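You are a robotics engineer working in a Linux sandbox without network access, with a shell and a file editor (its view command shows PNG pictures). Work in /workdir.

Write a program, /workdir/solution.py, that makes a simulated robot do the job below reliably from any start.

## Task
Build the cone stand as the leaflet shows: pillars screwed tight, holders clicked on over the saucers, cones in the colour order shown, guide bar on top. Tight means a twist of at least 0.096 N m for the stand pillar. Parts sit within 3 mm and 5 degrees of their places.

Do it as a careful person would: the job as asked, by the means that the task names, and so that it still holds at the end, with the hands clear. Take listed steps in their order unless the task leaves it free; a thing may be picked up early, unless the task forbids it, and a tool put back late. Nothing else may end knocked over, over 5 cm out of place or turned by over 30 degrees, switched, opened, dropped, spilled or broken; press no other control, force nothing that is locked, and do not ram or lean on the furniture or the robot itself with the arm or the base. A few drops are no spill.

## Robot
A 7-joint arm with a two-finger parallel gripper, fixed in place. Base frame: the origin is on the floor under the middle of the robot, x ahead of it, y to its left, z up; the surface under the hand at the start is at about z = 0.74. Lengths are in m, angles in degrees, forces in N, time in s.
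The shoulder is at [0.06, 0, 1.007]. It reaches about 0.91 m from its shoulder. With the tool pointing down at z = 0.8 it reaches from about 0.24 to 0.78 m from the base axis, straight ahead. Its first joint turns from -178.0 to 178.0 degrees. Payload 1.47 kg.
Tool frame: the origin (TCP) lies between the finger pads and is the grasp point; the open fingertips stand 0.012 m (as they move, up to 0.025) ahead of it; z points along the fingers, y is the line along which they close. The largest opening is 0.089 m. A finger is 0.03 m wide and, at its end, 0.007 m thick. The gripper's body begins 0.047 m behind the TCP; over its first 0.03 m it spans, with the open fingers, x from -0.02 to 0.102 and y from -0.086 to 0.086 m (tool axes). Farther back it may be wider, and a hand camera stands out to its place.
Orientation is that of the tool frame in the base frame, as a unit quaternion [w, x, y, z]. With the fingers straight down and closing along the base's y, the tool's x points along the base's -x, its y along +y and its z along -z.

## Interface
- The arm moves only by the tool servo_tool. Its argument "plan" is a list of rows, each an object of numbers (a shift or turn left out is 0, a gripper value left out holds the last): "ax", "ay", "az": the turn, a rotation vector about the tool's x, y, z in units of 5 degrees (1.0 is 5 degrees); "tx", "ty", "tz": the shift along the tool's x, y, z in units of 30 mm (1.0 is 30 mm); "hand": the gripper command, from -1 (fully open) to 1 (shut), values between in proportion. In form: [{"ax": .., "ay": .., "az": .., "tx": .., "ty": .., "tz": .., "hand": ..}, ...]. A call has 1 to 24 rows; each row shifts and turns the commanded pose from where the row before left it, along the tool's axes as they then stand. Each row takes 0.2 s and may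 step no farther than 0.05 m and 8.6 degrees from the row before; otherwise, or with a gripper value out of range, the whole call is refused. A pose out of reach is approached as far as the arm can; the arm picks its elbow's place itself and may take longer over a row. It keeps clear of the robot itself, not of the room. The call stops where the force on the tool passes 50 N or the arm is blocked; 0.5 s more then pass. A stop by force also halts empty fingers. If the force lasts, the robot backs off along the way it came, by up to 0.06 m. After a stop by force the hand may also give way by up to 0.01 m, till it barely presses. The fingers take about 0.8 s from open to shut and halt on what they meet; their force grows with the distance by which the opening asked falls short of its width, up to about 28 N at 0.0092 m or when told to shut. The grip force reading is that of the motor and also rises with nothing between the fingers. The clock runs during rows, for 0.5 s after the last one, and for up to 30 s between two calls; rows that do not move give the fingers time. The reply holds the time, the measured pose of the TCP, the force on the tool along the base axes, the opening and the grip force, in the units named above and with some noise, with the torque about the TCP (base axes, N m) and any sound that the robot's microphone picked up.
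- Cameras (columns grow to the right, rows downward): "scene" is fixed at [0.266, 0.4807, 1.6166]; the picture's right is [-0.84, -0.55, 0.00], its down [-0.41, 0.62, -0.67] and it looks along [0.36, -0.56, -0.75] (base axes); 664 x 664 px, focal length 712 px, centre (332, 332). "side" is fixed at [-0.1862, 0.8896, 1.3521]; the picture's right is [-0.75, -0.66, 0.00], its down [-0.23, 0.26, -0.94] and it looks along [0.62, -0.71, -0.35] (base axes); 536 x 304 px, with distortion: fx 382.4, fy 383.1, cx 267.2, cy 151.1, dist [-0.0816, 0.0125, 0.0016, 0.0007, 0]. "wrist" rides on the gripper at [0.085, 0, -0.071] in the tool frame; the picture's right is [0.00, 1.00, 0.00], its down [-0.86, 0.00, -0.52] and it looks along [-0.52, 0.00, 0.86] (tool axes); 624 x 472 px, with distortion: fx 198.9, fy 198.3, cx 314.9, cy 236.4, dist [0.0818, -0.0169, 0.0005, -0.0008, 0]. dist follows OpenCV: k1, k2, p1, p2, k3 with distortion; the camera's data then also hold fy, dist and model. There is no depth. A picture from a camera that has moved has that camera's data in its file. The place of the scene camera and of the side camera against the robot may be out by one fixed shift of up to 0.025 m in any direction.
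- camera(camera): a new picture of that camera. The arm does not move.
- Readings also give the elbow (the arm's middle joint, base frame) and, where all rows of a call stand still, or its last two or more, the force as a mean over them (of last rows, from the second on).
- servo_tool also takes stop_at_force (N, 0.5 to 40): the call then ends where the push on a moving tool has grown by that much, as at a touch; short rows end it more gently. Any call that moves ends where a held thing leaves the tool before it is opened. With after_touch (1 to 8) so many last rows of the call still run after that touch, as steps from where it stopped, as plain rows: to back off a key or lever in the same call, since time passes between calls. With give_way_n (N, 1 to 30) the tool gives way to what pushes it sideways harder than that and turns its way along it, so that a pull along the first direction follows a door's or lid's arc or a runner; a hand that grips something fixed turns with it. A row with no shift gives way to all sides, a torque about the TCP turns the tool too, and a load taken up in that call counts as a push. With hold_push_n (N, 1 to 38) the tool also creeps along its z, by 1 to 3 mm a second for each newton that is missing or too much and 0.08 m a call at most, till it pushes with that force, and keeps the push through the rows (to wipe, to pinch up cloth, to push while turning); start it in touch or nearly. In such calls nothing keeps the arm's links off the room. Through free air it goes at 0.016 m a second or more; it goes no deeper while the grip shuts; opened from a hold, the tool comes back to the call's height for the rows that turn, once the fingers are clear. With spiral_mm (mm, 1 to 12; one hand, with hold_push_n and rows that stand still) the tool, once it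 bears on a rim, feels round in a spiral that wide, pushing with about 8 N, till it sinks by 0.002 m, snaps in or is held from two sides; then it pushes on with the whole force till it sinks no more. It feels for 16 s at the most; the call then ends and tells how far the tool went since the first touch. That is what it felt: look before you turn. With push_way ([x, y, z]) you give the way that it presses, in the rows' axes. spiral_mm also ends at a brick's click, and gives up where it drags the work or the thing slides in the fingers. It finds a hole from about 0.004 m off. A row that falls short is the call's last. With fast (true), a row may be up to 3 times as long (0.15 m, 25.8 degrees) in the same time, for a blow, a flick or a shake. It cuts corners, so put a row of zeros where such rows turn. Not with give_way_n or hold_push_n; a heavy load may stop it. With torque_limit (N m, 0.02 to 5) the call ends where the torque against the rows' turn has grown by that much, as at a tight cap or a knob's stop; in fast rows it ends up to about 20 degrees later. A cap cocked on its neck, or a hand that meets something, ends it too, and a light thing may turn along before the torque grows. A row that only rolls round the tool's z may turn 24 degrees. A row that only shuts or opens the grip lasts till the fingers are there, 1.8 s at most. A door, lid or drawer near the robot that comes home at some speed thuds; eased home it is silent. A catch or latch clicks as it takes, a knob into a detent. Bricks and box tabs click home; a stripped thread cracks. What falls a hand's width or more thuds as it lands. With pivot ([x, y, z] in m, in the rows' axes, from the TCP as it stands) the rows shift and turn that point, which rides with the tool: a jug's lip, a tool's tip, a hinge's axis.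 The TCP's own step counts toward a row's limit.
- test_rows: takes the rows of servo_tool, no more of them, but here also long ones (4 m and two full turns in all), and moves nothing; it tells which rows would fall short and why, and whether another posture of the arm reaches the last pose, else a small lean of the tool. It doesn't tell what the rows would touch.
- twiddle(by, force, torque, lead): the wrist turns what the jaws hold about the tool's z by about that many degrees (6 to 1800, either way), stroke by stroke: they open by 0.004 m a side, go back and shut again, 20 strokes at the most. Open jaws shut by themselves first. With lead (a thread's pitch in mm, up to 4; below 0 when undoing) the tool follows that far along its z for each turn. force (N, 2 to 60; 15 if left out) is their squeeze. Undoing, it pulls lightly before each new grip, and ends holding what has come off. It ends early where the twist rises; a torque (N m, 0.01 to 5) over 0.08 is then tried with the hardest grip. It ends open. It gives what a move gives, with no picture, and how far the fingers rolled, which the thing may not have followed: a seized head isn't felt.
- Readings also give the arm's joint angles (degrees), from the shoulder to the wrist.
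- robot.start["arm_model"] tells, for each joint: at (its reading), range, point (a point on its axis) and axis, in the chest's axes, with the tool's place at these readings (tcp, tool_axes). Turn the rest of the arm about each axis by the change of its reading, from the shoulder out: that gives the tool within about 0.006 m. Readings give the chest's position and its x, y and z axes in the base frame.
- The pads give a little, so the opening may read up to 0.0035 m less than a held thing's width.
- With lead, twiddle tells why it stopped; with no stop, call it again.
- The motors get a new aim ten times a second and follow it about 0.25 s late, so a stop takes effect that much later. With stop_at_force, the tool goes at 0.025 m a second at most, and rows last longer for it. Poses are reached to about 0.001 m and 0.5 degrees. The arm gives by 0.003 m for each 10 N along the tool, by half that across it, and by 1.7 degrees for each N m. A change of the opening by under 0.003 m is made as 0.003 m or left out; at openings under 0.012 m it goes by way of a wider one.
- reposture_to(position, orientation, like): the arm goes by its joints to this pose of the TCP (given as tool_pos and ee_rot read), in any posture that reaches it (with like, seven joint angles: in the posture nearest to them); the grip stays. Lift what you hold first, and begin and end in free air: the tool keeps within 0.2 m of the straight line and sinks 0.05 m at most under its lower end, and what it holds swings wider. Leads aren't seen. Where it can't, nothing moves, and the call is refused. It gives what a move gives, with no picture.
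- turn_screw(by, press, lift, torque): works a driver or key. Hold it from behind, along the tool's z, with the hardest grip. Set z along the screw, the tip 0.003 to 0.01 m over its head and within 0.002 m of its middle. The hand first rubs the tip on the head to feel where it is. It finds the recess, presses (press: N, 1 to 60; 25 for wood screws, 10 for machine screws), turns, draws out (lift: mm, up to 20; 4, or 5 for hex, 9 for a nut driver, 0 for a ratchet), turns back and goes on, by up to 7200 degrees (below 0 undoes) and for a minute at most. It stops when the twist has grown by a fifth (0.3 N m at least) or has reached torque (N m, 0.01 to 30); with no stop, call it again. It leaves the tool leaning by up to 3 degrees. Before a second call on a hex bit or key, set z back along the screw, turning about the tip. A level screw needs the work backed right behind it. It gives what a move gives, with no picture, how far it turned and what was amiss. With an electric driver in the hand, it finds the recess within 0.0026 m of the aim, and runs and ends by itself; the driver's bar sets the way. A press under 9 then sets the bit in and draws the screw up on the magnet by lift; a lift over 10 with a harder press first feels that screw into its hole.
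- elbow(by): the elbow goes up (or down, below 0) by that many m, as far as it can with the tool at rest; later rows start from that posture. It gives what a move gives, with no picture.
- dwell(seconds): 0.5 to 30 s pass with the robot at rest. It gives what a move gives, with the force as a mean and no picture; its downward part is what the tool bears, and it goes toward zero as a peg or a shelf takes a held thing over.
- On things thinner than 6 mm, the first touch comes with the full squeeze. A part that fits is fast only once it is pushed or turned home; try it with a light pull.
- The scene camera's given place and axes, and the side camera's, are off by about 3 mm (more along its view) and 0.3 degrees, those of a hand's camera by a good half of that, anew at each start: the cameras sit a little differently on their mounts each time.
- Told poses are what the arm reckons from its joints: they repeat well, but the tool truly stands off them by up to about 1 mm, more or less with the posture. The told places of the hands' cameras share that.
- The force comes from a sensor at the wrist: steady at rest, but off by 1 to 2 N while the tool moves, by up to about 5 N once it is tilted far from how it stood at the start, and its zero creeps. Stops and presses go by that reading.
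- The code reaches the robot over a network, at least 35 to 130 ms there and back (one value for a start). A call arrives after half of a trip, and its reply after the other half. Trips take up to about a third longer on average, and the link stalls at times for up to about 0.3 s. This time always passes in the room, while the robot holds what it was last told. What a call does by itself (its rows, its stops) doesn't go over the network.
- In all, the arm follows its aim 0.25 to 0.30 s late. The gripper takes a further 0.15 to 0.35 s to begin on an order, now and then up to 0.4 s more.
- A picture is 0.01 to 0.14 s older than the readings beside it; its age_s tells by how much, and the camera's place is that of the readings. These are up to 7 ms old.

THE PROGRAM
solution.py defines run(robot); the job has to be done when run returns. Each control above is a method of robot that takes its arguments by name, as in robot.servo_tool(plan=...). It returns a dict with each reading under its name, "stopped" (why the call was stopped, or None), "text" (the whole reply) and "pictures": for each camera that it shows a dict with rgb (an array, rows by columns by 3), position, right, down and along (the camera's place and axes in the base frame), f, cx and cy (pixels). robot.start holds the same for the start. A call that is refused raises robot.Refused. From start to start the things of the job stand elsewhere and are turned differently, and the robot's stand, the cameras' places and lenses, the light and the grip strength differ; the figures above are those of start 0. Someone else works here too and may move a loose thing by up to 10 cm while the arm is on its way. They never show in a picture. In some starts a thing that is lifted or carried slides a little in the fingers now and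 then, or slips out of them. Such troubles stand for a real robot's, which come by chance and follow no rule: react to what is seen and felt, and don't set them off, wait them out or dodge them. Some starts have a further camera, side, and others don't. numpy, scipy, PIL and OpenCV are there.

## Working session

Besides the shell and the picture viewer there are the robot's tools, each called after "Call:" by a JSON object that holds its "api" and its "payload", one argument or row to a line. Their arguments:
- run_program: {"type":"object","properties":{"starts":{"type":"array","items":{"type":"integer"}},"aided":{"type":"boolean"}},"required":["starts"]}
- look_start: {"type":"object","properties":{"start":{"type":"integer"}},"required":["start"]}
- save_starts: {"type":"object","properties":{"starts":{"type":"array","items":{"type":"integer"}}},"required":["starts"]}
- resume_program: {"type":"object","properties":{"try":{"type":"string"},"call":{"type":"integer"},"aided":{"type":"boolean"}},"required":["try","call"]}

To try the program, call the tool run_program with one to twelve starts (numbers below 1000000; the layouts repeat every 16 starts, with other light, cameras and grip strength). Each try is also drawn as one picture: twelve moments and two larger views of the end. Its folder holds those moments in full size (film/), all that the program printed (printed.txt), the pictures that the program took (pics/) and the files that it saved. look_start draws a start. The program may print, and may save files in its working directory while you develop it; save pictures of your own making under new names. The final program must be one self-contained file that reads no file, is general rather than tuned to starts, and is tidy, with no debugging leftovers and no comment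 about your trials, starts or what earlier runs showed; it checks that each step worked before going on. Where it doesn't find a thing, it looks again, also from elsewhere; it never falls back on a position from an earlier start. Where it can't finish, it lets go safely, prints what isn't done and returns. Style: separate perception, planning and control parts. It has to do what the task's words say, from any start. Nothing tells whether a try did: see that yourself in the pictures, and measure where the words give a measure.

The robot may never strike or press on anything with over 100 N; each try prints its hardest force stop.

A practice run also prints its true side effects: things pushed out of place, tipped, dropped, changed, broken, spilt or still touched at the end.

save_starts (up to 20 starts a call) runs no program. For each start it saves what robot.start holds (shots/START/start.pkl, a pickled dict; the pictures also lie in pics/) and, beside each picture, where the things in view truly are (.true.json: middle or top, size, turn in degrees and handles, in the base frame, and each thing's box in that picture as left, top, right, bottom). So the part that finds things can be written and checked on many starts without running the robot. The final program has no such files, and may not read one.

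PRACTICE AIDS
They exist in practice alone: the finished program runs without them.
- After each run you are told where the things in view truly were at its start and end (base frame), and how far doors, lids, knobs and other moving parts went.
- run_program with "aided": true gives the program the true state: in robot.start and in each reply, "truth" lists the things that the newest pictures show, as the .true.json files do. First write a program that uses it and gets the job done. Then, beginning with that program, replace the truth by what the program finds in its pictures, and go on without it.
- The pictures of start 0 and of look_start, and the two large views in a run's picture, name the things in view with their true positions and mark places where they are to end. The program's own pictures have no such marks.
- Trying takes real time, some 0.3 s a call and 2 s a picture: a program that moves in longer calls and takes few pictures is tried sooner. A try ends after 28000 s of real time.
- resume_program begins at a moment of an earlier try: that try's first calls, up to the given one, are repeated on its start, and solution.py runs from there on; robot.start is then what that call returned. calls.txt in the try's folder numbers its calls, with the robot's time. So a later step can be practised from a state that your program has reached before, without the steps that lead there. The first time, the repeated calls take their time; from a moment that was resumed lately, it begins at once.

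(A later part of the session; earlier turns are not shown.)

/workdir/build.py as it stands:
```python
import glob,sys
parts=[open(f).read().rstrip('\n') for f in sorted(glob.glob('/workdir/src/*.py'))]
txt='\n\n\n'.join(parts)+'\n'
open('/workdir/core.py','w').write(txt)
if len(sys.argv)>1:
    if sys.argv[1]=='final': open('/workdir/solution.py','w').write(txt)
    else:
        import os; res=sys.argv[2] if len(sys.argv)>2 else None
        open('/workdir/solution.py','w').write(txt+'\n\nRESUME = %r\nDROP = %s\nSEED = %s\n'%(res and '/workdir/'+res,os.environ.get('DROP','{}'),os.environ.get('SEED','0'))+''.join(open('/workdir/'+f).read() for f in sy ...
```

```bash
cd /workdir && cat src/g_job.py
```

```text
# ======================================================================================
# The job
# ======================================================================================

SURVEY = [(0.40, azimuth, 1.02, 25) for azimuth in (-35, 0, 35)]  # radius, azimuth, height, lean
SURVEY += [(0.66, azimuth, 1.0, 18) for azimuth in (35, 0, -35)]
STRAIGHT_WRIST = [(0.55, 1.15, 40), (0.6, 1.15, 55), (0.62, 1.3, 70)]  # radius, height, lean
TIGHT_TORQUE = 0.13
LEAST_TURN = 720.0  # a pillar that stops sooner has jammed on its thread
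LEAD_INS = {"pillar": 0.005, "holder": 0.030}  # how far over their seats they stand till fastened
PIN_PECKS, STUD_PECKS = lattice(0.0016, 0.0033), lattice(0.0011, 0.0023)  # where a hole is felt for
PECK_HEIGHT = 0.007
LIGHT_TOUCH = (1.5, 0.0006)  # force and stride of a touch that leaves a held part as it hangs
MOST_TROUBLES, MOST_MOVES = 30, 120
MOST_FAILURES = 6  # with one part in the hand


def survey_pose(radius, azimuth, height, lean, aside=0):
    return around_shoulder(radius, azimuth + aside, height) @ pointing(0, lean)


def free_pose(tool):
    """A pose high over the table, on the side where the tool is."""
    return survey_pose(0.42, np.clip(bearing(tool[:3, 3] - SHOULDER), -35, 35), 1.06, 0)


def is_at(part, place):
    return distance(part.pose, place) < 0.003 and part.tilt < 6


class Builder:
    def __init__(self, robot):
        self.arm, self.scene = Arm(robot), Scene()
        self.planner = Planner(self.scene, Chain(robot.start, self.arm.tool))
        self.asides = itertools.cycle((0, 10, -10))
        self.colours = None
        self.move = None  # the one under way
        self.stale = False  # whether the table has to be looked over again
        self.unfastened = None  # a part that stands on the base, yet to be screwed or pressed home
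        self.turned = 0.0  # how far that part has been screwed
        self.dead_ends = 0  # how often no move was found

    # ----- looking and travelling -----

    def has_lost_grip(self):
        return self.scene.held and self.arm.opening < self.move.grip.width - 0.008

    def check_grip(self):
        if self.has_lost_grip():
            raise Trouble(f"the {self.scene.held.kind.name} has slipped")

    def look(self):
        self.check_grip()
        view = self.arm.view()
        if self.scene.held:
            self.scene.track_held(view)
            view.leave_out(self.scene.held)
        return view

    def watch(self):
        """A new view, which must agree with what is known of the loose parts."""
        view = self.look()
        if part := self.scene.moved_part(view):
            raise Moved(f"the {part.kind.name} has left its place")
        return view

    def watch_base(self, earlier=()):
        view = self.watch()
        if not self.scene.track_base([*earlier, view]):
            raise Moved("the base is not where it was")
        return view

    def travel(self, goal):
        legs = self.planner.route(self.arm.tool, goal, self.arm.opening, self.arm.joints)
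        if legs is None:
            raise Trouble("there is no clear way for the hand")
        self.arm.traverse([tool for leg in legs for tool in leg + leg[-1:]])

    def untwist(self):
        """Brings the arm back to its plain posture, high over the table."""
        arm = self.arm
        if not arm.is_twisted():
            return
        free = shift(z=0.08 if self.scene.held else 0.0) @ free_pose(arm.tool)
        try:
            self.travel(lifted(arm.tool, free[2, 3]) if arm.is_flipped() else free)
        except Trouble:
            self.check_grip()
        arm.climb(free[2, 3] - 0.02)
        if not arm.reposture(free):
            azimuth = bearing(free[:3, 3] - SHOULDER)
            if any(arm.reposture(survey_pose(radius, azimuth, *rest))
                   for radius, *rest in STRAIGHT_WRIST):
                arm.reposture(free)

    def survey(self):
        """Views of the whole table, from other places than the last time."""
        views, aside = [], next(self.asides)
        for place in SURVEY[:3 if self.scene.held else 6]:
            self.travel(survey_pose(*place, aside))
            views.append(self.look())
        return views

    def base_views(self):
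        views = []
        for heading in (-90, 0, 90):
            place = shift(*self.scene.one("base").middle[:2], 1.0)
            self.travel(place @ pointing(heading, 10) @ shift(-0.02))
            views.append(self.look())
        return views

    def explore(self):
        """Finds all things, calibrates the camera on them and reads the leaflet."""
        scene, views = self.scene, []
        self.arm.reposture(free_pose(self.arm.tool))
        for _ in range(3):
            views = views[-9:] + self.survey()
            scene.take_stock(views)
            base, leaflet = scene.one("base"), scene.one("leaflet")
            if base and leaflet:
                views += self.base_views()
                scene.calibrate(views)
                scene.take_stock(views)
                self.colours = read_colour_order(leaflet, views) or self.colours
            if self.colours and not scene.missing():
                break
        if not self.colours:
            raise Trouble("the base was not found, or the leaflet could not be read")

    # ----- handling one part -----

    def close_in(self, move):
        """Brings the open hand over a part, looking at it twice; returns the pose to grasp it in."""
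        part, arm = move.part, self.arm
        self.untwist()
        arm.open_to(move.opening)
        views, tool = [], move.pick
        for height in (0.11, 0.04):
            hover = lifted(tool, tool[2, 3] + height)
            with self.planner.attempt(tool):
                if views:
                    arm.move([hover], 0.015)
                else:
                    self.travel(hover)
            views.append(self.watch())
            if not self.scene.refine(part, views):
                raise Moved(f"the {part.kind.name} is not where it was")
            tool = spun_like(part, move.pick @ move.grip.in_tool) @ inverse(move.grip.in_tool)
        return tool, views

    def pick(self, move, seats):
        """Takes a part, unless a close look shows it the other way round, or already on a seat."""
        part, arm = move.part, self.arm
        tool, views = self.close_in(move)
        if self.scene.tell_ends(part, views):
            return
        for name, seat in seats:
            seated = self.scene.one("base").pose @ seat
            if name == part.kind.name and name not in LEAD_INS and is_at(part, seated):
                part.seat = seat
                return
        with self.planner.attempt(tool):
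            if arm.descend(tool) > 0.003:
                raise Trouble(f"the hand met something on its way to the {part.kind.name}")
            arm.shut()
            if abs(arm.opening - move.grip.width) > 0.005:
                arm.open_to(max(move.opening, arm.opening + 0.01))
                raise Trouble(f"the fingers did not get the {part.kind.name}")
        part.pose = move.origin = tool @ move.grip.in_tool
        self.move = move
        self.scene.grasp(part, arm.tool)
        arm.lift(0.04)
        self.look()

    def release(self, play):
        self.check_grip()
        self.arm.open_to(self.arm.opening + play)
        self.scene.release(self.arm.tool)

    def bring_over(self, move, height):
        """Carries the held part to just over that height above its goal; returns the goal."""
        arm, views = self.arm, []
        for stage in range(3):
            goal = self.planner.goal_of(move, arm.tool if stage else None)
            if goal is None:
                raise Trouble(f"there is no room to put the {move.part.kind.name} down as it is held")
            tool = goal @ inverse(self.scene.in_tool)
            hover = lifted(tool, tool[2, 3] + height + (0.008 if stage else 0.035))
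            if stage == 0 or angle_between(hover[:3, 0], arm.tool[:3, 0]) > 12:
                self.travel(hover)
            elif stage == 1 and (left := arm.lower(hover)) > 0.002:
                self.scene.note_sag(arm.tool, left + 0.008)
                arm.lift(0.008)
            else:
                arm.align(hover)
            if stage < 2:
                views.append(self.watch() if move.goals else self.watch_base(views))
        return goal

    def set_down(self, move):
        part, goal = move.part, self.bring_over(move, 0.0)
        if self.arm.lower(shift(z=-0.008) @ goal @ inverse(self.scene.in_tool), 3.0) > 0.016:
            raise Moved(f"the {part.kind.name} met something on its way down")
        self.release(0.018)
        part.pose, part.slack = goal, FLAT
        self.arm.rise(0.06)
        self.stale = part.tilt > 3 or move.failures > 0  # it may topple or roll

    def thread_on(self, seated, entry, lead_in):
        """Lowers the held part along its pin, whose tip meets it at entry over its seated pose."""
        goal = shift(z=-0.003) @ seated @ inverse(self.scene.in_tool)
        on_pin = 0.003 + (entry + lead_in) / 2
        left = self.arm.lower(goal)
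        for count, offset in enumerate(PIN_PECKS):
            self.check_grip()
            if left < lead_in + 0.008 or (left < on_pin and count >= 2):
                break
            self.arm.lift(PECK_HEIGHT)
            left = self.arm.descend(pose(offset) @ goal)
        return left < on_pin

    def find_stud(self, seated):
        """Pecks about with the held pillar till it sinks deeper than where it met the stud's top."""
        arm, scene, goal = self.arm, self.scene, shift(z=-0.003) @ seated
        top = arm.descend(goal @ inverse(scene.in_tool) @ shift(y=0.004), *LIGHT_TOUCH)
        sag = top - (STUD_TOP - BASE_TOP + 0.003)
        if sag < -0.005:
            return False
        if abs(sag) > 0.0015:
            scene.note_sag(arm.tool, sag)
            top -= sag
        for offset in STUD_PECKS:
            arm.lift(PECK_HEIGHT)
            self.check_grip()
            scene.track_held(arm.view(), pillar_swings)  # a peck swings the pillar between the pads
            sunk = top - arm.descend(pose(offset) @ goal @ inverse(scene.in_tool))
            if abs(sunk) > 0.003:  # if it is higher, it has slid; if much deeper, it is beside the stud
                return 0 < sunk < 0.0075
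            top -= min(sunk, 0)
        return False

    def mount(self, move):
        part, base, name = move.part, self.scene.one("base"), family(move.part.kind)
        entry, lead_in = ENTRY_HEIGHTS[name] - move.seat[2, 3], LEAD_INS.get(name, 0.0)
        goal = self.bring_over(move, entry)
        if not (self.find_stud(goal) if name == "pillar" else self.thread_on(goal, entry, lead_in)):
            raise Trouble(f"the {part.kind.name} did not go on")
        self.release(0.022 if name == "pillar" else 0.012)
        if not part.kind.round:
            move.seat = inverse(base.pose) @ goal
        if lead_in:
            self.note_unfastened(move)
        else:
            self.arm.rise(0.07)
            if not self.scene.confirm_seated(part, move.seat, self.watch_base()):
                raise Trouble(f"the {part.kind.name} is not seen on its seat")
            part.seat = move.seat
            self.scene.follow_base()

    def note_unfastened(self, move):
        move.part.seat = move.seat @ shift(z=LEAD_INS[move.part.kind.name])
        self.unfastened, self.turned = move.part, 0.0
        self.scene.follow_base()

    def fasten(self, part):
        home = self.screw_tight(part) if part.kind.name == "pillar" else self.click_home(part)
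        part.seat, self.unfastened = self.move.seat if home else None, None
        self.scene.follow_base()
        if not home:
            raise Trouble(f"the {part.kind.name} could not be fastened")
        self.arm.rise(0.07)
        self.watch_base()

    def screw_tight(self, pillar):
        """Turns a pillar down by its head till the torque rises; False if it never does."""
        arm = self.arm
        if distance(arm.tool, self.planner.screwing_pose(pillar)) > 0.005 or not arm.is_set_to_roll():
            arm.rise(0.07)
            arm.open_to(0.04)
            self.travel(shift(z=0.06) @ self.planner.screwing_pose(pillar))
            self.watch_base()
            if arm.descend(self.planner.screwing_pose(pillar)) > 0.003:
                raise Trouble("the hand met something on its way to the pillar")
        for _ in range(5):
            angle, tight = arm.screw(1800, TIGHT_TORQUE)
            self.turned += angle
            if tight and self.turned > LEAST_TURN:
                return True
            if tight:
                arm.screw(-self.turned - 120, 2 * TIGHT_TORQUE)
                self.turned = 0.0
            elif not angle:
                break
        return False

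    def click_home(self, holder):
        """Presses a holder down with the shut fingertips; False if it is not on its spindle."""
        arm, base = self.arm, self.scene.one("base")
        arm.rise(0.04)
        arm.shut()
        tool = self.planner.press_pose(base.pose @ self.move.seat, holder)
        if tool is None:
            raise Trouble("there is no room to press the holder")
        self.travel(shift(z=0.045) @ tool)
        arm.align(shift(z=0.04) @ tool)
        arm.lower(shift(z=-0.002) @ tool)
        if arm.tool[2, 3] > tool[2, 3] + 0.003:
            snapped = arm.press()
            if arm.tool[2, 3] > tool[2, 3] + 0.003:
                raise Trouble("the holder does not go home")
            if snapped:
                return True
        arm.rise(0.07)
        return self.scene.confirm_seated(holder, self.move.seat, self.look())

    # ----- when things go wrong -----

    def let_go(self):
        """Frees the hand; what it may still hold is first lowered onto whatever lies under it."""
        arm = self.arm
        arm.shut()
        if arm.opening > 0.002:
            arm.lower(shift(z=TABLE + 0.02 - arm.tool[2, 3]) @ arm.tool, 2.0)
            arm.open_to(arm.opening + 0.025)
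        self.scene.release(arm.tool)

    def shove_free(self, parts):
        """Moves a part that cannot be gripped a little way, with the shut fingertips."""
        arm, shoves = self.arm, list(filter(None, map(self.planner.plan_shove, parts)))
        if not shoves:
            return
        _, part, tool, way = min(shoves, key=lambda shove: shove.cost)
        self.planner.setbacks.append(tool)
        self.untwist()
        arm.shut()
        self.travel(lifted(tool, tool[2, 3] + 0.06))
        before = part.middle
        if self.scene.refine(part, [self.watch()]):
            tool = pose(part.middle - before) @ tool
            arm.align(shift(z=0.02) @ tool)
            if arm.lower(tool) < 0.01:
                arm.shove(way)

    def leave_caught(self):
        """Lets go of a part that cannot be lifted; if it has taken hold on a pin, it stays there."""
        part, base = self.scene.held, self.scene.one("base")
        self.release(0.02)
        for name, seat in self.open_steps()[0]:
            if name in LEAD_INS and np.linalg.norm((part.pose - base.pose @ seat)[:2, 3]) < 0.01:
                self.move.seat = seat
                self.note_unfastened(self.move)

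    def recover(self, trouble):
        """Gets the hand clear; looks the table over again, unless a held part only needs a new try."""
        arm, scene, move = self.arm, self.scene, self.move
        if isinstance(trouble, Caught) and not self.has_lost_grip():
            self.leave_caught()
        if scene.held and not self.has_lost_grip():
            arm.lift(0.05)
        if self.has_lost_grip() or (scene.held and move.failures >= MOST_FAILURES):
            self.let_go()
        if not scene.held:
            arm.follow([lifted(arm.tool, arm.tool[2, 3] + 0.07)], 0.012)
        self.untwist()
        if self.stale or isinstance(trouble, Moved) or not scene.held:
            self.look_over()
        if scene.held:
            self.planner.setbacks.append(move.pick)
            move.failures += 1
            move.goals = self.planner.goals_after_failure(move)

    def look_over(self):
        """Finds the loose things anew; a part that fell may also have landed on its pin."""
        self.stale, base = True, self.scene.one("base")
        hints = [Thing(KINDS[name], base.pose @ seat @ shift(z=LEAD_INS.get(name, 0.0)))
                 for name, seat in self.open_steps()[0] if not self.unfastened]
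        views = self.survey()
        self.scene.take_stock(views, hints)
        if self.scene.missing() and not self.scene.held:
            self.scene.take_stock(views + self.survey() + self.base_views(), hints)
        self.stale = False

    def give_up(self):
        """Puts down what the hand holds, and takes the hand clear."""
        arm = self.arm
        if self.scene.held:
            try:
                self.move.goals = self.planner.any_goals(self.scene.held)
                self.set_down(self.move)
            except Trouble:
                self.let_go()
        arm.follow([lifted(arm.tool, max(arm.tool[2, 3], 1.0))], 0.012)

    # ----- the steps -----

    def steps(self):
        """The leaflet's steps, each a list of (kind of part, its seat in the frame of the base)."""
        steps = [[("pillar", at) for at in STUDS], [("saucer", at) for at in SPINDLES],
                 [("holder", at) for at in SPINDLES],
                 [(colour + " cone", at) for colour, at in zip(self.colours, SPINDLES)],
                 [("bar", SPINDLES[1])]]
        return [[(name, shift(*at, SEAT_HEIGHTS[family(KINDS[name])])) for name, at in step]
                for step in steps]

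    def open_steps(self):
        """The steps that are not done yet, with the seats that are still empty."""
        steps = [[(name, seat) for name, seat in step
                  if not any(distance(part.seat, seat) < 0.001 for part in self.scene.mounted(name))]
                 for step in self.steps()]
        return [step for step in steps if step]

    def advance(self, seats):
        """Makes the easiest move towards filling one of the seats."""
        if not (self.scene.held or self.unfastened):
            parts = [part for name in dict(seats) for part in self.scene.loose(name)]
            moves = [self.planner.plan(part, [seat for name, seat in seats if name == part.kind.name])
                     for part in parts]
            if not any(moves):
                self.dead_ends += 1
                if self.dead_ends > 1:
                    self.shove_free(parts)
                raise Trouble("no part for the next step is found within reach")
            self.pick(min(filter(None, moves), key=lambda move: move.cost), seats)
        if self.scene.held:
            (self.set_down if self.move.goals else self.mount)(self.move)
        if self.unfastened:
            self.fasten(self.unfastened)

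    def build(self):
        self.explore()
        troubles, trouble = 0, None
        for _ in range(MOST_MOVES):
            if not self.open_steps():
                self.arm.follow([lifted(self.arm.tool, self.arm.tool[2, 3] + 0.08)], 0.02)
                return
            try:
                if trouble:
                    self.recover(trouble)
                elif self.stale:
                    self.look_over()
                else:
                    self.advance(self.open_steps()[0])
                trouble = None
            except Trouble as new_trouble:
                troubles, trouble = troubles + 1, new_trouble
                if troubles > MOST_TROUBLES:
                    raise
        raise Trouble("it takes too many moves")

    def undone(self):
        if not self.colours:
            return ["all parts"]
        return [name for step in self.open_steps() for name, _ in step]


def run(robot):
    builder = Builder(robot)
    try:
        builder.build()
    except (Trouble, robot.Refused) as reason:
        builder.give_up()
        print(f"Stopped: {reason}. Not mounted: {', '.join(builder.undone()) or 'nothing'}.")
    else:
        print("The cone stand is built.")
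```

```bash
cd /workdir && python build.py final && awk 'length>105' src/*.py; python -m pyflakes solution.py 2>&1 | head; python -c "import ast;ast.parse(open('solution.py').read())" && wc solution.py && cp solution.py final_v2.py && rm -rf src_ctx10 && cp -r src src_ctx10 && grep -n -E "open\(|pickle|truth|print\(" solution.py
```

```text
python3.13: No module named pyflakes
  2602  15320 128576 solution.py
2600:        print(f"Stopped: {reason}. Not mounted: {', '.join(builder.undone()) or 'nothing'}.")
2602:        print("The cone stand is built.")
```

Call:
{"api": "run_program", "payload": {
  "starts": [106,107,108,109,110,111]
}}

```text
start 106: the program ran to its end; ended at 1508 s after 685 calls; force stops 0; side effects: none; picture: runs/055_start106/film.png
truly, at the start (base frame, m): cone stand base middle [0.572, 0.097, 0.774], turned 4.0 degrees; cone saucer middle [0.491, 0.309, 0.755], turned -58.0 degrees; overlocker cone middle [0.736, 0.417, 0.799], turned 123.0 degrees; cone saucer middle [0.599, 0.285, 0.755], turned 93.0 degrees; overlocker cone middle [0.493, 0.42, 0.799], turned 82.0 degrees; cone saucer middle [0.697, 0.26, 0.755], turned 49.0 degrees; overlocker cone middle [0.598, 0.392, 0.799], turned -71.0 degrees; thread guide bar middle [0.62, -0.311, 0.761], turned 0.0 degrees; stand pillar middle [0.641, -0.241, 0.839], turned 90.0 degrees; stand pillar middle [0.721, -0.242, 0.839], turned 90.0 degrees; cone holder middle [0.529, -0.06, 0.755], turned -47.0 degrees; cone holder middle [0.587, -0.207, 0.764], turned -44.0 degrees; cone holder middle [0.672, -0.137, 0.764], turned 7.0 degrees; pillar parts board middle [0.62, -0.237, 0.749], turned -90.0 degrees
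truly, at the end (base frame, m): cone stand base middle [0.573, 0.097, 0.774], turned 4.0 degrees; cone saucer middle [0.647, 0.108, 0.762], turned -30.0 degrees; overlocker cone middle [0.497, 0.096, 0.81], turned -37.0 degrees; cone saucer middle [0.498, 0.097, 0.762], turned 100.0 degrees; overlocker cone middle [0.573, 0.102, 0.81], turned 56.0 degrees; cone saucer middle [0.572, 0.102, 0.762], turned 28.0 degrees; overlocker cone middle [0.646, 0.107, 0.81], turned -132.0 degrees; thread guide bar middle [0.572, 0.101, 0.925], turned 4.0 degrees; stand pillar middle [0.445, 0.093, 0.846], turned 115.0 degrees; stand pillar middle [0.7, 0.111, 0.846], turned 100.0 degrees; cone holder middle [0.647, 0.107, 0.785], turned 115.0 degrees; cone holder middle [0.497, 0.096, 0.785], turned -103.0 degrees; cone holder middle [0.572, 0.102, 0.785], turned 145.0 degrees; cone stand leaflet middle [0.867, 0.053, 0.873], turned -90.0 degrees; cone parts board middle [0.617, 0.35, 0.744], turned -90.0 degrees
The cone stand is built.

start 107: the program ran to its end; ended at 1237 s after 544 calls; force stops 0; side effects: none; picture: runs/055_start107/film.png
truly, at the start (base frame, m): cone stand base middle [0.589, 0.012, 0.774], turned -110.0 degrees; cone saucer middle [0.522, 0.25, 0.755], turned 90.0 degrees; overlocker cone middle [0.741, 0.334, 0.799], turned -41.0 degrees; cone saucer middle [0.617, 0.25, 0.755], turned 90.0 degrees; overlocker cone middle [0.522, 0.35, 0.799], turned 90.0 degrees; cone saucer middle [0.7, 0.224, 0.755], turned -108.0 degrees; overlocker cone middle [0.604, 0.322, 0.799], turned -84.0 degrees; thread guide bar middle [0.62, -0.365, 0.761], turned 0.0 degrees; stand pillar middle [0.64, -0.295, 0.839], turned 90.0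 degrees; stand pillar middle [0.72, -0.296, 0.839], turned 90.0 degrees; cone holder middle [0.508, -0.28, 0.764], turned -75.0 degrees; cone holder middle [0.58, -0.228, 0.764], turned -161.0 degrees; cone holder middle [0.669, -0.247, 0.764], turned -62.0 degrees; cone parts board middle [0.617, 0.3, 0.744], turned -90.0 degrees
truly, at the end (base frame, m): cone stand base middle [0.589, 0.012, 0.774], turned -110.0 degrees; cone saucer middle [0.568, -0.06, 0.762], turned -110.0 degrees; overlocker cone middle [0.619, 0.082, 0.81], turned -42.0 degrees; cone saucer middle [0.593, 0.011, 0.762], turned 46.0 degrees; overlocker cone middle [0.593, 0.011, 0.81], turned 78.0 degrees; cone saucer middle [0.619, 0.081, 0.762], turned -12.0 degrees; overlocker cone middle [0.569, -0.061, 0.81], turned 166.0 degrees; thread guide bar middle [0.593, 0.01, 0.925], turned 70.0 degrees; stand pillar middle [0.637, 0.131, 0.846], turned 107.0 degrees; stand pillar middle [0.55, -0.11, 0.846], turned 77.0 degrees; cone holder middle [0.568, -0.06, 0.785], turned 107.0 degrees; cone holder middle [0.619, 0.081, 0.785], turned -94.0 degrees; cone holder middle [0.593, 0.011, 0.785], turned 119.0 degrees; cone stand leaflet middle [0.868, -0.001, 0.873], turned -90.0 degrees
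The cone stand is built.

start 108: the program ran to its end; ended at 976 s after 430 calls; force stops 0; side effects: none; picture: runs/055_start108/film.png
truly, at the start (base frame, m): cone stand base middle [0.581, 0.082, 0.774], turned 168.0 degrees; cone saucer middle [0.489, 0.297, 0.755], turned -44.0 degrees; overlocker cone middle [0.728, 0.382, 0.799], turned -142.0 degrees; cone saucer middle [0.629, 0.292, 0.755], turned 121.0 degrees; overlocker cone middle [0.522, 0.4, 0.799], turned 90.0 degrees; cone saucer middle [0.712, 0.3, 0.755], turned 90.0 degrees; overlocker cone middle [0.617, 0.378, 0.799], turned -1.0 degrees; thread guide bar middle [0.617, -0.305, 0.761], turned 0.0 degrees; stand pillar middle [0.637, -0.235, 0.839], turned 90.0 degrees; stand pillar middle [0.717, -0.235, 0.839], turned 90.0 degrees; cone holder middle [0.628, -0.149, 0.764], turned -88.0 degrees; cone holder middle [0.704, -0.178, 0.764], turned 143.0 degrees; cone holder middle [0.543, -0.253, 0.764], turned -72.0 degrees; pillar parts board middle [0.617, -0.23, 0.749], turned -90.0 degrees
truly, at the end (base frame, m): cone stand base middle [0.581, 0.082, 0.774], turned 168.0 degrees; cone saucer middle [0.653, 0.061, 0.762], turned -46.0 degrees; overlocker cone middle [0.654, 0.061, 0.81], turned -139.0 degrees; cone saucer middle [0.58, 0.077, 0.762], turned 157.0 degrees; overlocker cone middle [0.58, 0.077, 0.81], turned 70.0 degrees; cone saucer middle [0.507, 0.092, 0.762], turned 174.0 degrees; overlocker cone middle [0.507, 0.092, 0.81], turned 103.0 degrees; thread guide bar middle [0.58, 0.077, 0.925], turned -12.0 degrees; stand pillar middle [0.705, 0.051, 0.846], turned 100.0 degrees; stand pillar middle [0.455, 0.104, 0.846], turned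 113.0 degrees; cone holder middle [0.58, 0.077, 0.785], turned -45.0 degrees; cone holder middle [0.506, 0.093, 0.785], turned -115.0 degrees; cone holder middle [0.653, 0.062, 0.785], turned 153.0 degrees; cone stand leaflet middle [0.862, 0.061, 0.873], turned -90.0 degrees; cone parts board middle [0.617, 0.35, 0.744], turned -90.0 degrees
The cone stand is built.

start 109: the program ran to its end; ended at 1228 s after 567 calls; force stops 0; side effects: none; picture: runs/055_start109/film.png
truly, at the start (base frame, m): cone stand base middle [0.572, -0.081, 0.774], turned -18.0 degrees; cone saucer middle [0.482, 0.112, 0.755], turned 66.0 degrees; overlocker cone middle [0.825, 0.255, 0.763], turned 66.0 degrees; cone saucer middle [0.603, 0.108, 0.755], turned 179.0 degrees; overlocker cone middle [0.488, 0.277, 0.799], turned 104.0 degrees; cone saucer middle [0.683, 0.134, 0.755], turned -85.0 degrees; overlocker cone middle [0.597, 0.252, 0.799], turned -125.0 degrees; thread guide bar middle [0.617, -0.455, 0.761], turned 0.0 degrees; stand pillar middle [0.637, -0.385, 0.839], turned 90.0 degrees; stand pillar middle [0.717, -0.385, 0.839], turned 90.0 degrees; cone holder middle [0.666, -0.333, 0.764], turned -118.0 degrees; cone holder middle [0.513, -0.17, 0.755], turned 136.0 degrees; cone holder middle [0.712, -0.224, 0.755], turned 40.0 degrees; cone parts board middle [0.608, 0.191, 0.744], turned -88.0 degrees; blue sample shorts middle [0.599, 0.443, 0.771], its own corners (two of the hem, then the upper outer ends) [[0.558, 0.403, 0.741], [0.685, 0.431, 0.742], [0.65, 0.481, 0.741], [0.514, 0.49, 0.741]], the middle of its top edge [0.603, 0.551, 0.744], 23% lying open
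truly, at the end (base frame, m): cone stand base middle [0.572, -0.081, 0.774], turned -18.0 degrees; cone saucer middle [0.574, -0.076, 0.762], turned 48.0 degrees; overlocker cone middle [0.502, -0.052, 0.81], turned -137.0 degrees; cone saucer middle [0.502, -0.053, 0.762], turned 150.0 degrees; overlocker cone middle [0.574, -0.076, 0.81], turned 68.0 degrees; cone saucer middle [0.645, -0.099, 0.762], turned -71.0 degrees; overlocker cone middle [0.645, -0.099, 0.81], turned 162.0 degrees; thread guide bar middle [0.573, -0.077, 0.925], turned -18.0 degrees; stand pillar middle [0.452, -0.036, 0.846], turned 153.0 degrees; stand pillar middle [0.695, -0.116, 0.846], turned 92.0 degrees; cone holder middle [0.645, -0.099, 0.785], turned -153.0 degrees; cone holder middle [0.502, -0.052, 0.785], turned -113.0 degrees; cone holder middle [0.574, -0.076, 0.785], turned -80.0 degrees; cone stand leaflet middle [0.862, -0.089, 0.873], turned -90.0 degrees; cone parts board middle [0.608, 0.191, 0.744], turned -88.0 degrees
The cone stand is built.

start 110: the program ran to its end; ended at 1016 s after 438 calls; force stops 0; side effects: none; picture: runs/055_start110/film.png
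truly, at the start (base frame, m): cone stand base middle [0.556, -0.032, 0.774], turned 95.0 degrees; cone saucer middle [0.488, 0.199, 0.755], turned 16.0 degrees; overlocker cone middle [0.807, 0.403, 0.763], turned -36.0 degrees; cone saucer middle [0.578, 0.227, 0.755], turned 45.0 degrees; overlocker cone middle [0.474, 0.324, 0.799], turned -159.0 degrees; cone saucer middle [0.712, 0.2, 0.755], turned 90.0 degrees; overlocker cone middle [0.622, 0.326, 0.799], turned 2.0 degrees; thread guide bar middle [0.617, -0.405, 0.761], turned 0.0 degrees; stand pillar middle [0.637, -0.335, 0.839], turned 90.0 degrees; stand pillar middle [0.717, -0.335, 0.839], turned 90.0 degrees; cone holder middle [0.627, -0.278, 0.764], turned -93.0 degrees; cone holder middle [0.587, -0.344, 0.764], turned -78.0 degrees; cone holder middle [0.65, -0.18, 0.755], turned 140.0 degrees; cone parts board middle [0.617, 0.25, 0.744], turned -90.0 degrees; blue sample shorts middle [0.6, 0.493, 0.771], its own corners (two of the hem, then the upper outer ends) [[0.558, 0.453, 0.741], [0.685, 0.481, 0.742], [0.65, 0.53, 0.741], [0.514, 0.54, 0.741]], the middle of its top edge [0.603, 0.601, 0.744], 23% lying open
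truly, at the end (base frame, m): cone stand base middle [0.556, -0.032, 0.774], turned 95.0 degrees; cone saucer middle [0.558, -0.107, 0.762], turned -33.0 degrees; overlocker cone middle [0.558, -0.108, 0.81], turned 110.0 degrees; cone saucer middle [0.551, -0.033, 0.762], turned -18.0 degrees; overlocker cone middle [0.552, -0.032, 0.81], turned 153.0 degrees; cone saucer middle [0.544, 0.041, 0.762], turned 123.0 degrees; overlocker cone middle [0.545, 0.043, 0.81], turned 37.0 degrees; thread guide bar middle [0.551, -0.032, 0.925], turned -85.0 degrees; stand pillar middle [0.563, -0.16, 0.846], turned 129.0 degrees; stand pillar middle [0.54, 0.095, 0.846], turned 98.0 degrees; cone holder middle [0.551, -0.033, 0.785], turned -92.0 degrees; cone holder middle [0.558, -0.108, 0.785], turned -149.0 degrees; cone holder middle [0.545, 0.042, 0.785], turned 179.0 degrees; cone stand leaflet middle [0.862, -0.04, 0.873], turned -90.0 degrees
The cone stand is built.

start 111: the program ran to its end; ended at 1168 s after 526 calls; force stops 0; side effects: none; picture: runs/055_start111/film.png
truly, at the start (base frame, m): cone stand base middle [0.578, 0.061, 0.774], turned 8.0 degrees; cone saucer middle [0.485, 0.293, 0.755], turned 66.0 degrees; overlocker cone middle [0.755, 0.391, 0.799], turned 164.0 degrees; cone saucer middle [0.614, 0.292, 0.755], turned 91.0 degrees; overlocker cone middle [0.496, 0.389, 0.799], turned -138.0 degrees; cone saucer middle [0.709, 0.294, 0.755], turned 91.0 degrees; overlocker cone middle [0.653, 0.493, 0.768], turned 179.0 degrees; thread guide bar middle [0.617, -0.305, 0.761], turned 0.0 degrees; stand pillar middle [0.637, -0.235, 0.839], turned 90.0 degrees; stand pillar middle [0.717, -0.235, 0.839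], turned 90.0 degrees; cone holder middle [0.566, -0.096, 0.755], turned 141.0 degrees; cone holder middle [0.577, -0.2, 0.764], turned -126.0 degrees; cone holder middle [0.526, -0.065, 0.755], turned -14.0 degrees; pillar parts board middle [0.617, -0.23, 0.749], turned -90.0 degrees
truly, at the end (base frame, m): cone stand base middle [0.577, 0.061, 0.774], turned 8.0 degrees; cone saucer middle [0.576, 0.065, 0.762], turned 25.0 degrees; overlocker cone middle [0.503, 0.055, 0.81], turned -83.0 degrees; cone saucer middle [0.502, 0.054, 0.762], turned -63.0 degrees; overlocker cone middle [0.578, 0.066, 0.81], turned 174.0 degrees; cone saucer middle [0.651, 0.077, 0.762], turned 92.0 degrees; overlocker cone middle [0.652, 0.076, 0.81], turned -76.0 degrees; thread guide bar middle [0.576, 0.066, 0.925], turned 8.0 degrees; stand pillar middle [0.45, 0.047, 0.846], turned 105.0 degrees; stand pillar middle [0.703, 0.084, 0.846], turned 103.0 degrees; cone holder middle [0.651, 0.077, 0.785], turned -106.0 degrees; cone holder middle [0.503, 0.055, 0.785], turned -71.0 degrees; cone holder middle [0.577, 0.066, 0.785], turned -101.0 degrees; cone stand leaflet middle [0.862, 0.061, 0.873], turned -90.0 degrees; cone parts board middle [0.613, 0.342, 0.744], turned -89.0 degrees
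The cone stand is built.
```

```bash
cd /workdir && python ends.py 055 && cat ends.py
```

```text
import sys,glob
from PIL import Image,ImageDraw
runs=[r for a in sys.argv[1:] for r in sorted(glob.glob(f'runs/{a}*'))]
W=330; out=Image.new('RGB',(W*3,W*((len(runs)+2)//3)))
for i,r in enumerate(runs):
    im=Image.open(sorted(glob.glob(r+'/film/*.png'))[-1]).convert('RGB').crop((190,50,460,320)).resize((W,W),Image.LANCZOS)
    ImageDraw.Draw(im).text((4,4),r[5:],fill=(255,255,0)); out.paste(im,(W*(i%3),W*(i//3)))
out.save('v/ends.png')
```

View /workdir/v/ends.png

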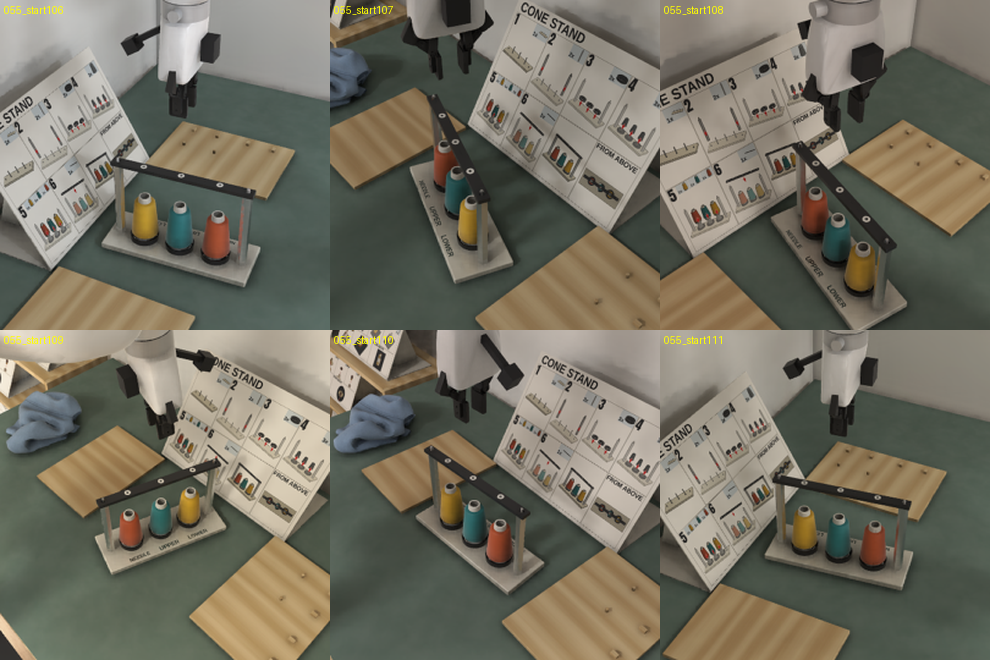

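```bash
cd /workdir && cat seq.py && ls runs/055_start106 && head -c 1500 runs/055_start106/calls.txt && cat runs/055_start106/printed.txt
```

```text
import sys,itertools
r=sys.argv[1]; L=[l.split() for l in open(r+'/calls.txt')]
t0,t1=(float(sys.argv[2]),float(sys.argv[3])) if len(sys.argv)>2 else (0,1e9)
out=[]
for k,g in itertools.groupby([l for l in L if t0<=float(l[1])<=t1],key=lambda l:l[3]):
    g=list(g); out.append({'servo_tool':'s%d'%len(g),'camera':'C%s@%.0f'%(g[-1][0],float(g[-1][1]))}.get(k,k[:4].upper()+str(len(g))))
print(' '.join(out))
calls.txt
film
film.png
pics
printed.txt
solution.py
1 3.8 s reposture_to
2 5.7 s servo_tool
3 5.7 s camera
4 8.5 s servo_tool
5 8.6 s camera
6 11.3 s servo_tool
7 11.4 s camera
8 14.4 s servo_tool
9 14.5 s camera
10 18.4 s servo_tool
11 18.5 s camera
12 22.5 s servo_tool
13 22.5 s camera
14 39.4 s servo_tool
15 39.5 s camera
16 43.6 s servo_tool
17 43.7 s camera
18 47.6 s servo_tool
19 47.7 s camera
20 63.2 s servo_tool
21 67.1 s servo_tool
22 67.2 s camera
23 69.0 s servo_tool
24 69.1 s camera
25 70.1 s servo_tool
26 73.5 s servo_tool
27 74.8 s servo_tool
28 77.6 s servo_tool
29 77.7 s camera
30 82.4 s servo_tool
31 82.4 s camera
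32 85.3 s servo_tool
33 85.4 s camera
34 86.5 s servo_tool
35 90.4 s servo_tool
36 91.5 s servo_tool
37 91.5 s camera
38 92.5 s servo_tool
39 93.3 s servo_tool
40 94.1 s servo_tool
41 95.8 s servo_tool
42 96.8 s servo_tool
43 96.9 s camera
44 97.8 s servo_tool
45 99.5 s servo_tool
46 101.0 s servo_tool
47 164.8 s twiddle
48 208.8 s twiddle
49 210.6 s servo_tool
50 210.7 s camera
51 212.1 s servo_tool
52 217.0 s servo_tool
53 217.1 s camera
54 218.8 s servo_tool
55 218.9 s camera
56 219.9 s servo_tool
57 220.8 s servo_tool
58 224.2 s servo_tool
59 225.7 s servo_tool
60 228.7 s servo_tool
61 228.8 s camera
62 232.7 s servo_tool
63 232.8 s camera
64 235.4 s servo_tool
65 235.5 s camera
66 236.6 s servo_tool
67 237.4 s servo_tool
68 238.3 s servo_tool
69 239.1 s servo_tool
70 239.9 s servo_tool
71 240.8 s servo_tool
72 242.3 s servo_tool
73 243.3 s servo_tool
74 243.4 s camera
75 244.5 s servo_tool
76 24The cone stand is built.
```

Call:
{"api": "run_program", "payload": {
  "starts": [112,113,114,115,116,117]
}}

```text
start 112: the program ran to its end; ended at 961 s after 423 calls; force stops 0; side effects: none; picture: runs/056_start112/film.png
truly, at the start (base frame, m): cone stand base middle [0.646, -0.101, 0.774], turned -96.0 degrees; cone saucer middle [0.468, 0.174, 0.754], turned -169.0 degrees; overlocker cone middle [0.711, 0.288, 0.799], turned -75.0 degrees; cone saucer middle [0.619, 0.17, 0.755], turned -109.0 degrees; overlocker cone middle [0.546, 0.261, 0.799], turned 91.0 degrees; cone saucer middle [0.712, 0.15, 0.755], turned 90.0 degrees; overlocker cone middle [0.617, 0.25, 0.799], turned 90.0 degrees; thread guide bar middle [0.617, -0.455, 0.761], turned 0.0 degrees; stand pillar middle [0.637, -0.385, 0.839], turned 90.0 degrees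; stand pillar middle [0.717, -0.385, 0.839], turned 90.0 degrees; cone holder middle [0.554, -0.373, 0.764], turned -87.0 degrees; cone holder middle [0.489, -0.345, 0.764], turned -175.0 degrees; cone holder middle [0.538, -0.239, 0.755], turned 45.0 degrees
truly, at the end (base frame, m): cone stand base middle [0.645, -0.101, 0.774], turned -96.0 degrees; cone saucer middle [0.642, -0.176, 0.762], turned -39.0 degrees; overlocker cone middle [0.66, -0.027, 0.81], turned -63.0 degrees; cone saucer middle [0.651, -0.102, 0.762], turned 153.0 degrees; overlocker cone middle [0.651, -0.102, 0.81], turned 42.0 degrees; cone saucer middle [0.659, -0.028, 0.762], turned 117.0 degrees; overlocker cone middle [0.641, -0.176, 0.81], turned 14.0 degrees; thread guide bar middle [0.65, -0.101, 0.925], turned -96.0 degrees; stand pillar middle [0.665, 0.026, 0.846], turned 166.0 degrees; stand pillar middle [0.636, -0.229, 0.846], turned 77.0 degrees; cone holder middle [0.65, -0.101, 0.785], turned 71.0 degrees; cone holder middle [0.659, -0.027, 0.785], turned 128.0 degrees; cone holder middle [0.642, -0.176, 0.785], turned 154.0 degrees; cone stand leaflet middle [0.862, -0.089, 0.873], turned -90.0 degrees; pillar parts board middle [0.617, -0.38, 0.749], turned -90.0 degrees
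The cone stand is built.

start 113: the program ran to its end; ended at 953 s after 420 calls; force stops 0; side effects: none; picture: runs/056_start113/film.png
truly, at the start (base frame, m): cone stand base middle [0.625, -0.085, 0.774], turned 91.0 degrees; cone saucer middle [0.469, 0.21, 0.755], turned -62.0 degrees; overlocker cone middle [0.704, 0.279, 0.799], turned 50.0 degrees; cone saucer middle [0.575, 0.147, 0.755], turned 91.0 degrees; overlocker cone middle [0.413, 0.362, 0.763], turned 43.0 degrees; cone saucer middle [0.69, 0.146, 0.755], turned -60.0 degrees; overlocker cone middle [0.555, 0.254, 0.799], turned 173.0 degrees; thread guide bar middle [0.617, -0.455, 0.761], turned 0.0 degrees; stand pillar middle [0.637, -0.385, 0.839], turned 90.0 degrees; stand pillar middle [0.717, -0.385, 0.839], turned 90.0 degrees; cone holder middle [0.67, -0.328, 0.764], turned -124.0 degrees; cone holder middle [0.517, -0.242, 0.755], turned 60.0 degrees; cone holder middle [0.564, -0.367, 0.764], turned 120.0 degrees; pillar parts board middle [0.617, -0.38, 0.749], turned -90.0 degrees
truly, at the end (base frame, m): cone stand base middle [0.625, -0.085, 0.774], turned 91.0 degrees; cone saucer middle [0.618, -0.01, 0.762], turned 17.0 degrees; overlocker cone middle [0.62, -0.16, 0.81], turned -92.0 degrees; cone saucer middle [0.621, -0.159, 0.762], turned 1.0 degrees; overlocker cone middle [0.62, -0.084, 0.81], turned -37.0 degrees; cone saucer middle [0.619, -0.084, 0.762], turned -116.0 degrees; overlocker cone middle [0.619, -0.008, 0.81], turned -153.0 degrees; thread guide bar middle [0.619, -0.085, 0.925], turned -89.0 degrees; stand pillar middle [0.621, -0.213, 0.846], turned 141.0 degrees; stand pillar middle [0.618, 0.043, 0.846],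 turned 156.0 degrees; cone holder middle [0.621, -0.16, 0.785], turned -127.0 degrees; cone holder middle [0.62, -0.085, 0.785], turned -173.0 degrees; cone holder middle [0.619, -0.01, 0.785], turned -62.0 degrees; cone stand leaflet middle [0.862, -0.089, 0.873], turned -90.0 degrees
The cone stand is built.

start 114: the program ran to its end; ended at 1200 s after 540 calls; force stops 0; side effects: none; picture: runs/056_start114/film.png
truly, at the start (base frame, m): cone stand base middle [0.55, 0.011, 0.774], turned 8.0 degrees; cone saucer middle [0.509, 0.161, 0.755], turned -123.0 degrees; overlocker cone middle [0.773, 0.397, 0.763], turned 115.0 degrees; cone saucer middle [0.603, 0.212, 0.755], turned -102.0 degrees; overlocker cone middle [0.514, 0.333, 0.799], turned 38.0 degrees; cone saucer middle [0.694, 0.191, 0.755], turned 91.0 degrees; overlocker cone middle [0.608, 0.337, 0.799], turned 41.0 degrees; thread guide bar middle [0.617, -0.405, 0.761], turned 0.0 degrees; stand pillar middle [0.637, -0.335, 0.839], turned 90.0 degrees; stand pillar middle [0.717, -0.335, 0.839], turned 90.0 degrees; cone holder middle [0.686, -0.174, 0.755], turned 92.0 degrees; cone holder middle [0.519, -0.351, 0.764], turned -143.0 degrees; cone holder middle [0.656, -0.292, 0.764], turned -98.0 degrees; cone parts board middle [0.598, 0.239, 0.744], turned -89.0 degrees; blue sample shorts middle [0.599, 0.493, 0.771], its own corners (two of the hem, then the upper outer ends) [[0.558, 0.453, 0.741], [0.685, 0.481, 0.742], [0.649, 0.531, 0.741], [0.514, 0.54, 0.741]], the middle of its top edge [0.603, 0.601, 0.744], 23% lying open
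truly, at the end (base frame, m): cone stand base middle [0.55, 0.01, 0.774], turned 8.0 degrees; cone saucer middle [0.624, 0.026, 0.762], turned 174.0 degrees; overlocker cone middle [0.474, 0.005, 0.81], turned 128.0 degrees; cone saucer middle [0.549, 0.016, 0.762], turned -131.0 degrees; overlocker cone middle [0.549, 0.016, 0.81], turned -6.0 degrees; cone saucer middle [0.475, 0.004, 0.762], turned 82.0 degrees; overlocker cone middle [0.624, 0.025, 0.81], turned -28.0 degrees; thread guide bar middle [0.55, 0.015, 0.925], turned 8.0 degrees; stand pillar middle [0.423, -0.002, 0.846], turned 149.0 degrees; stand pillar middle [0.676, 0.033, 0.846], turned 103.0 degrees; cone holder middle [0.549, 0.015, 0.785], turned -40.0 degrees; cone holder middle [0.624, 0.025, 0.785], turned -134.0 degrees; cone holder middle [0.475, 0.005, 0.785], turned -149.0 degrees; cone stand leaflet middle [0.862, -0.039, 0.873], turned -90.0 degrees; cone parts board middle [0.598, 0.239, 0.744], turned -89.0 degrees
The cone stand is built.

start 115: the program ran to its end; ended at 1175 s after 506 calls; force stops 0; side effects: none; picture: runs/056_start115/film.png
truly, at the start (base frame, m): cone stand base middle [0.679, 0.025, 0.774], turned -94.0 degrees; cone saucer middle [0.519, 0.264, 0.755], turned -175.0 degrees; overlocker cone middle [0.83, 0.318, 0.763], turned 65.0 degrees; cone saucer middle [0.602, 0.25, 0.755], turned 87.0 degrees; overlocker cone middle [0.496, 0.404, 0.799], turned 131.0 degrees; cone saucer middle [0.697, 0.246, 0.755], turned 87.0 degrees; overlocker cone middle [0.647, 0.324, 0.799], turned -15.0 degrees; thread guide bar middle [0.617, -0.355, 0.761], turned 0.0 degrees; stand pillar middle [0.637, -0.285, 0.839], turned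 90.0 degrees; stand pillar middle [0.717, -0.285, 0.839], turned 90.0 degrees; cone holder middle [0.7, -0.194, 0.764], turned -30.0 degrees; cone holder middle [0.54, -0.099, 0.755], turned -159.0 degrees; cone holder middle [0.63, -0.182, 0.764], turned 35.0 degrees
truly, at the end (base frame, m): cone stand base middle [0.679, 0.024, 0.774], turned -94.0 degrees; cone saucer middle [0.689, 0.099, 0.762], turned -149.0 degrees; overlocker cone middle [0.689, 0.098, 0.81], turned -13.0 degrees; cone saucer middle [0.684, 0.024, 0.762], turned 118.0 degrees; overlocker cone middle [0.686, 0.024, 0.81], turned 99.0 degrees; cone saucer middle [0.679, -0.051, 0.762], turned 47.0 degrees; overlocker cone middle [0.678, -0.05, 0.81], turned -107.0 degrees; thread guide bar middle [0.684, 0.024, 0.925], turned 86.0 degrees; stand pillar middle [0.693, 0.152, 0.846], turned 109.0 degrees; stand pillar middle [0.675, -0.104, 0.846], turned 92.0 degrees; cone holder middle [0.684, 0.024, 0.785], turned -93.0 degrees; cone holder middle [0.689, 0.099, 0.785], turned -41.0 degrees; cone holder middle [0.679, -0.051, 0.785], turned -146.0 degrees; cone stand leaflet middle [0.862, 0.011, 0.873], turned -90.0 degrees
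The cone stand is built.

start 116: the program ran to its end; ended at 1081 s after 485 calls; force stops 0; side effects: none; picture: runs/056_start116/film.png
truly, at the start (base frame, m): cone stand base middle [0.671, 0.009, 0.774], turned -85.0 degrees; cone saucer middle [0.506, 0.195, 0.754], turned -98.0 degrees; overlocker cone middle [0.744, 0.378, 0.799], turned 120.0 degrees; cone saucer middle [0.617, 0.25, 0.755], turned 90.0 degrees; overlocker cone middle [0.389, 0.284, 0.763], turned 94.0 degrees; cone saucer middle [0.712, 0.25, 0.755], turned 90.0 degrees; overlocker cone middle [0.623, 0.386, 0.799], turned -103.0 degrees; thread guide bar middle [0.617, -0.355, 0.761], turned 0.0 degrees; stand pillar middle [0.637, -0.285, 0.839], turned 90.0 degrees; stand pillar middle [0.717, -0.285, 0.839], turned 90.0 degrees; cone holder middle [0.507, -0.144, 0.755], turned -16.0 degrees; cone holder middle [0.588, -0.286, 0.764], turned -51.0 degrees; cone holder middle [0.677, -0.223, 0.764], turned 28.0 degrees
truly, at the end (base frame, m): cone stand base middle [0.671, 0.009, 0.774], turned -85.0 degrees; cone saucer middle [0.682, -0.065, 0.762], turned -44.0 degrees; overlocker cone middle [0.67, 0.085, 0.81], turned 141.0 degrees; cone saucer middle [0.67, 0.084, 0.762], turned 115.0 degrees; overlocker cone middle [0.676, 0.01, 0.81], turned -73.0 degrees; cone saucer middle [0.676, 0.01, 0.762], turned 28.0 degrees; overlocker cone middle [0.681, -0.066, 0.81], turned 108.0 degrees; thread guide bar middle [0.676, 0.01, 0.925], turned -86.0 degrees; stand pillar middle [0.665, 0.137, 0.846], turned 175.0 degrees; stand pillar middle [0.686, -0.118, 0.846], turned 88.0 degrees; cone holder middle [0.67, 0.085, 0.785], turned 134.0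 degrees; cone holder middle [0.681, -0.065, 0.785], turned 81.0 degrees; cone holder middle [0.676, 0.01, 0.785], turned -84.0 degrees; cone stand leaflet middle [0.862, 0.011, 0.873], turned -90.0 degrees
The cone stand is built.

start 117: the program ran to its end; ended at 986 s after 436 calls; force stops 1, the hardest at 50 N; side effects: none; picture: runs/056_start117/film.png
truly, at the start (base frame, m): cone stand base middle [0.556, -0.03, 0.774], turned 175.0 degrees; cone saucer middle [0.475, 0.096, 0.754], turned 56.0 degrees; overlocker cone middle [0.734, 0.297, 0.799], turned -2.0 degrees; cone saucer middle [0.617, 0.15, 0.755], turned 90.0 degrees; overlocker cone middle [0.497, 0.21, 0.799], turned -18.0 degrees; cone saucer middle [0.723, 0.209, 0.755], turned 61.0 degrees; overlocker cone middle [0.617, 0.25, 0.799], turned 90.0 degrees; thread guide bar middle [0.617, -0.455, 0.761], turned 0.0 degrees; stand pillar middle [0.637, -0.385, 0.839], turned 90.0 degrees; stand pillar middle [0.717, -0.385, 0.839], turned 90.0 degrees; cone holder middle [0.668, -0.298, 0.764], turned -66.0 degrees; cone holder middle [0.511, -0.197, 0.755], turned -163.0 degrees; cone holder middle [0.62, -0.22, 0.755], turned 66.0 degrees; pillar parts board middle [0.617, -0.38, 0.749], turned -90.0 degrees
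truly, at the end (base frame, m): cone stand base middle [0.556, -0.03, 0.774], turned 175.0 degrees; cone saucer middle [0.481, -0.028, 0.762], turned 30.0 degrees; overlocker cone middle [0.631, -0.042, 0.81], turned -61.0 degrees; cone saucer middle [0.63, -0.043, 0.762], turned 100.0 degrees; overlocker cone middle [0.556, -0.036, 0.81], turned -64.0 degrees; cone saucer middle [0.555, -0.036, 0.762], turned 38.0 degrees; overlocker cone middle [0.482, -0.029, 0.81], turned 60.0 degrees; thread guide bar middle [0.556, -0.035, 0.925], turned -5.0 degrees; stand pillar middle [0.683, -0.047, 0.846], turned 152.0 degrees; stand pillar middle [0.428, -0.024, 0.846], turned 91.0 degrees; cone holder middle [0.481, -0.028, 0.785], turned 114.0 degrees; cone holder middle [0.63, -0.042, 0.785], turned -96.0 degrees; cone holder middle [0.555, -0.035, 0.785], turned 17.0 degrees; cone stand leaflet middle [0.862, -0.089, 0.873], turned -90.0 degrees; cone parts board middle [0.617, 0.2, 0.744], turned -90.0 degrees
The cone stand is built.
```

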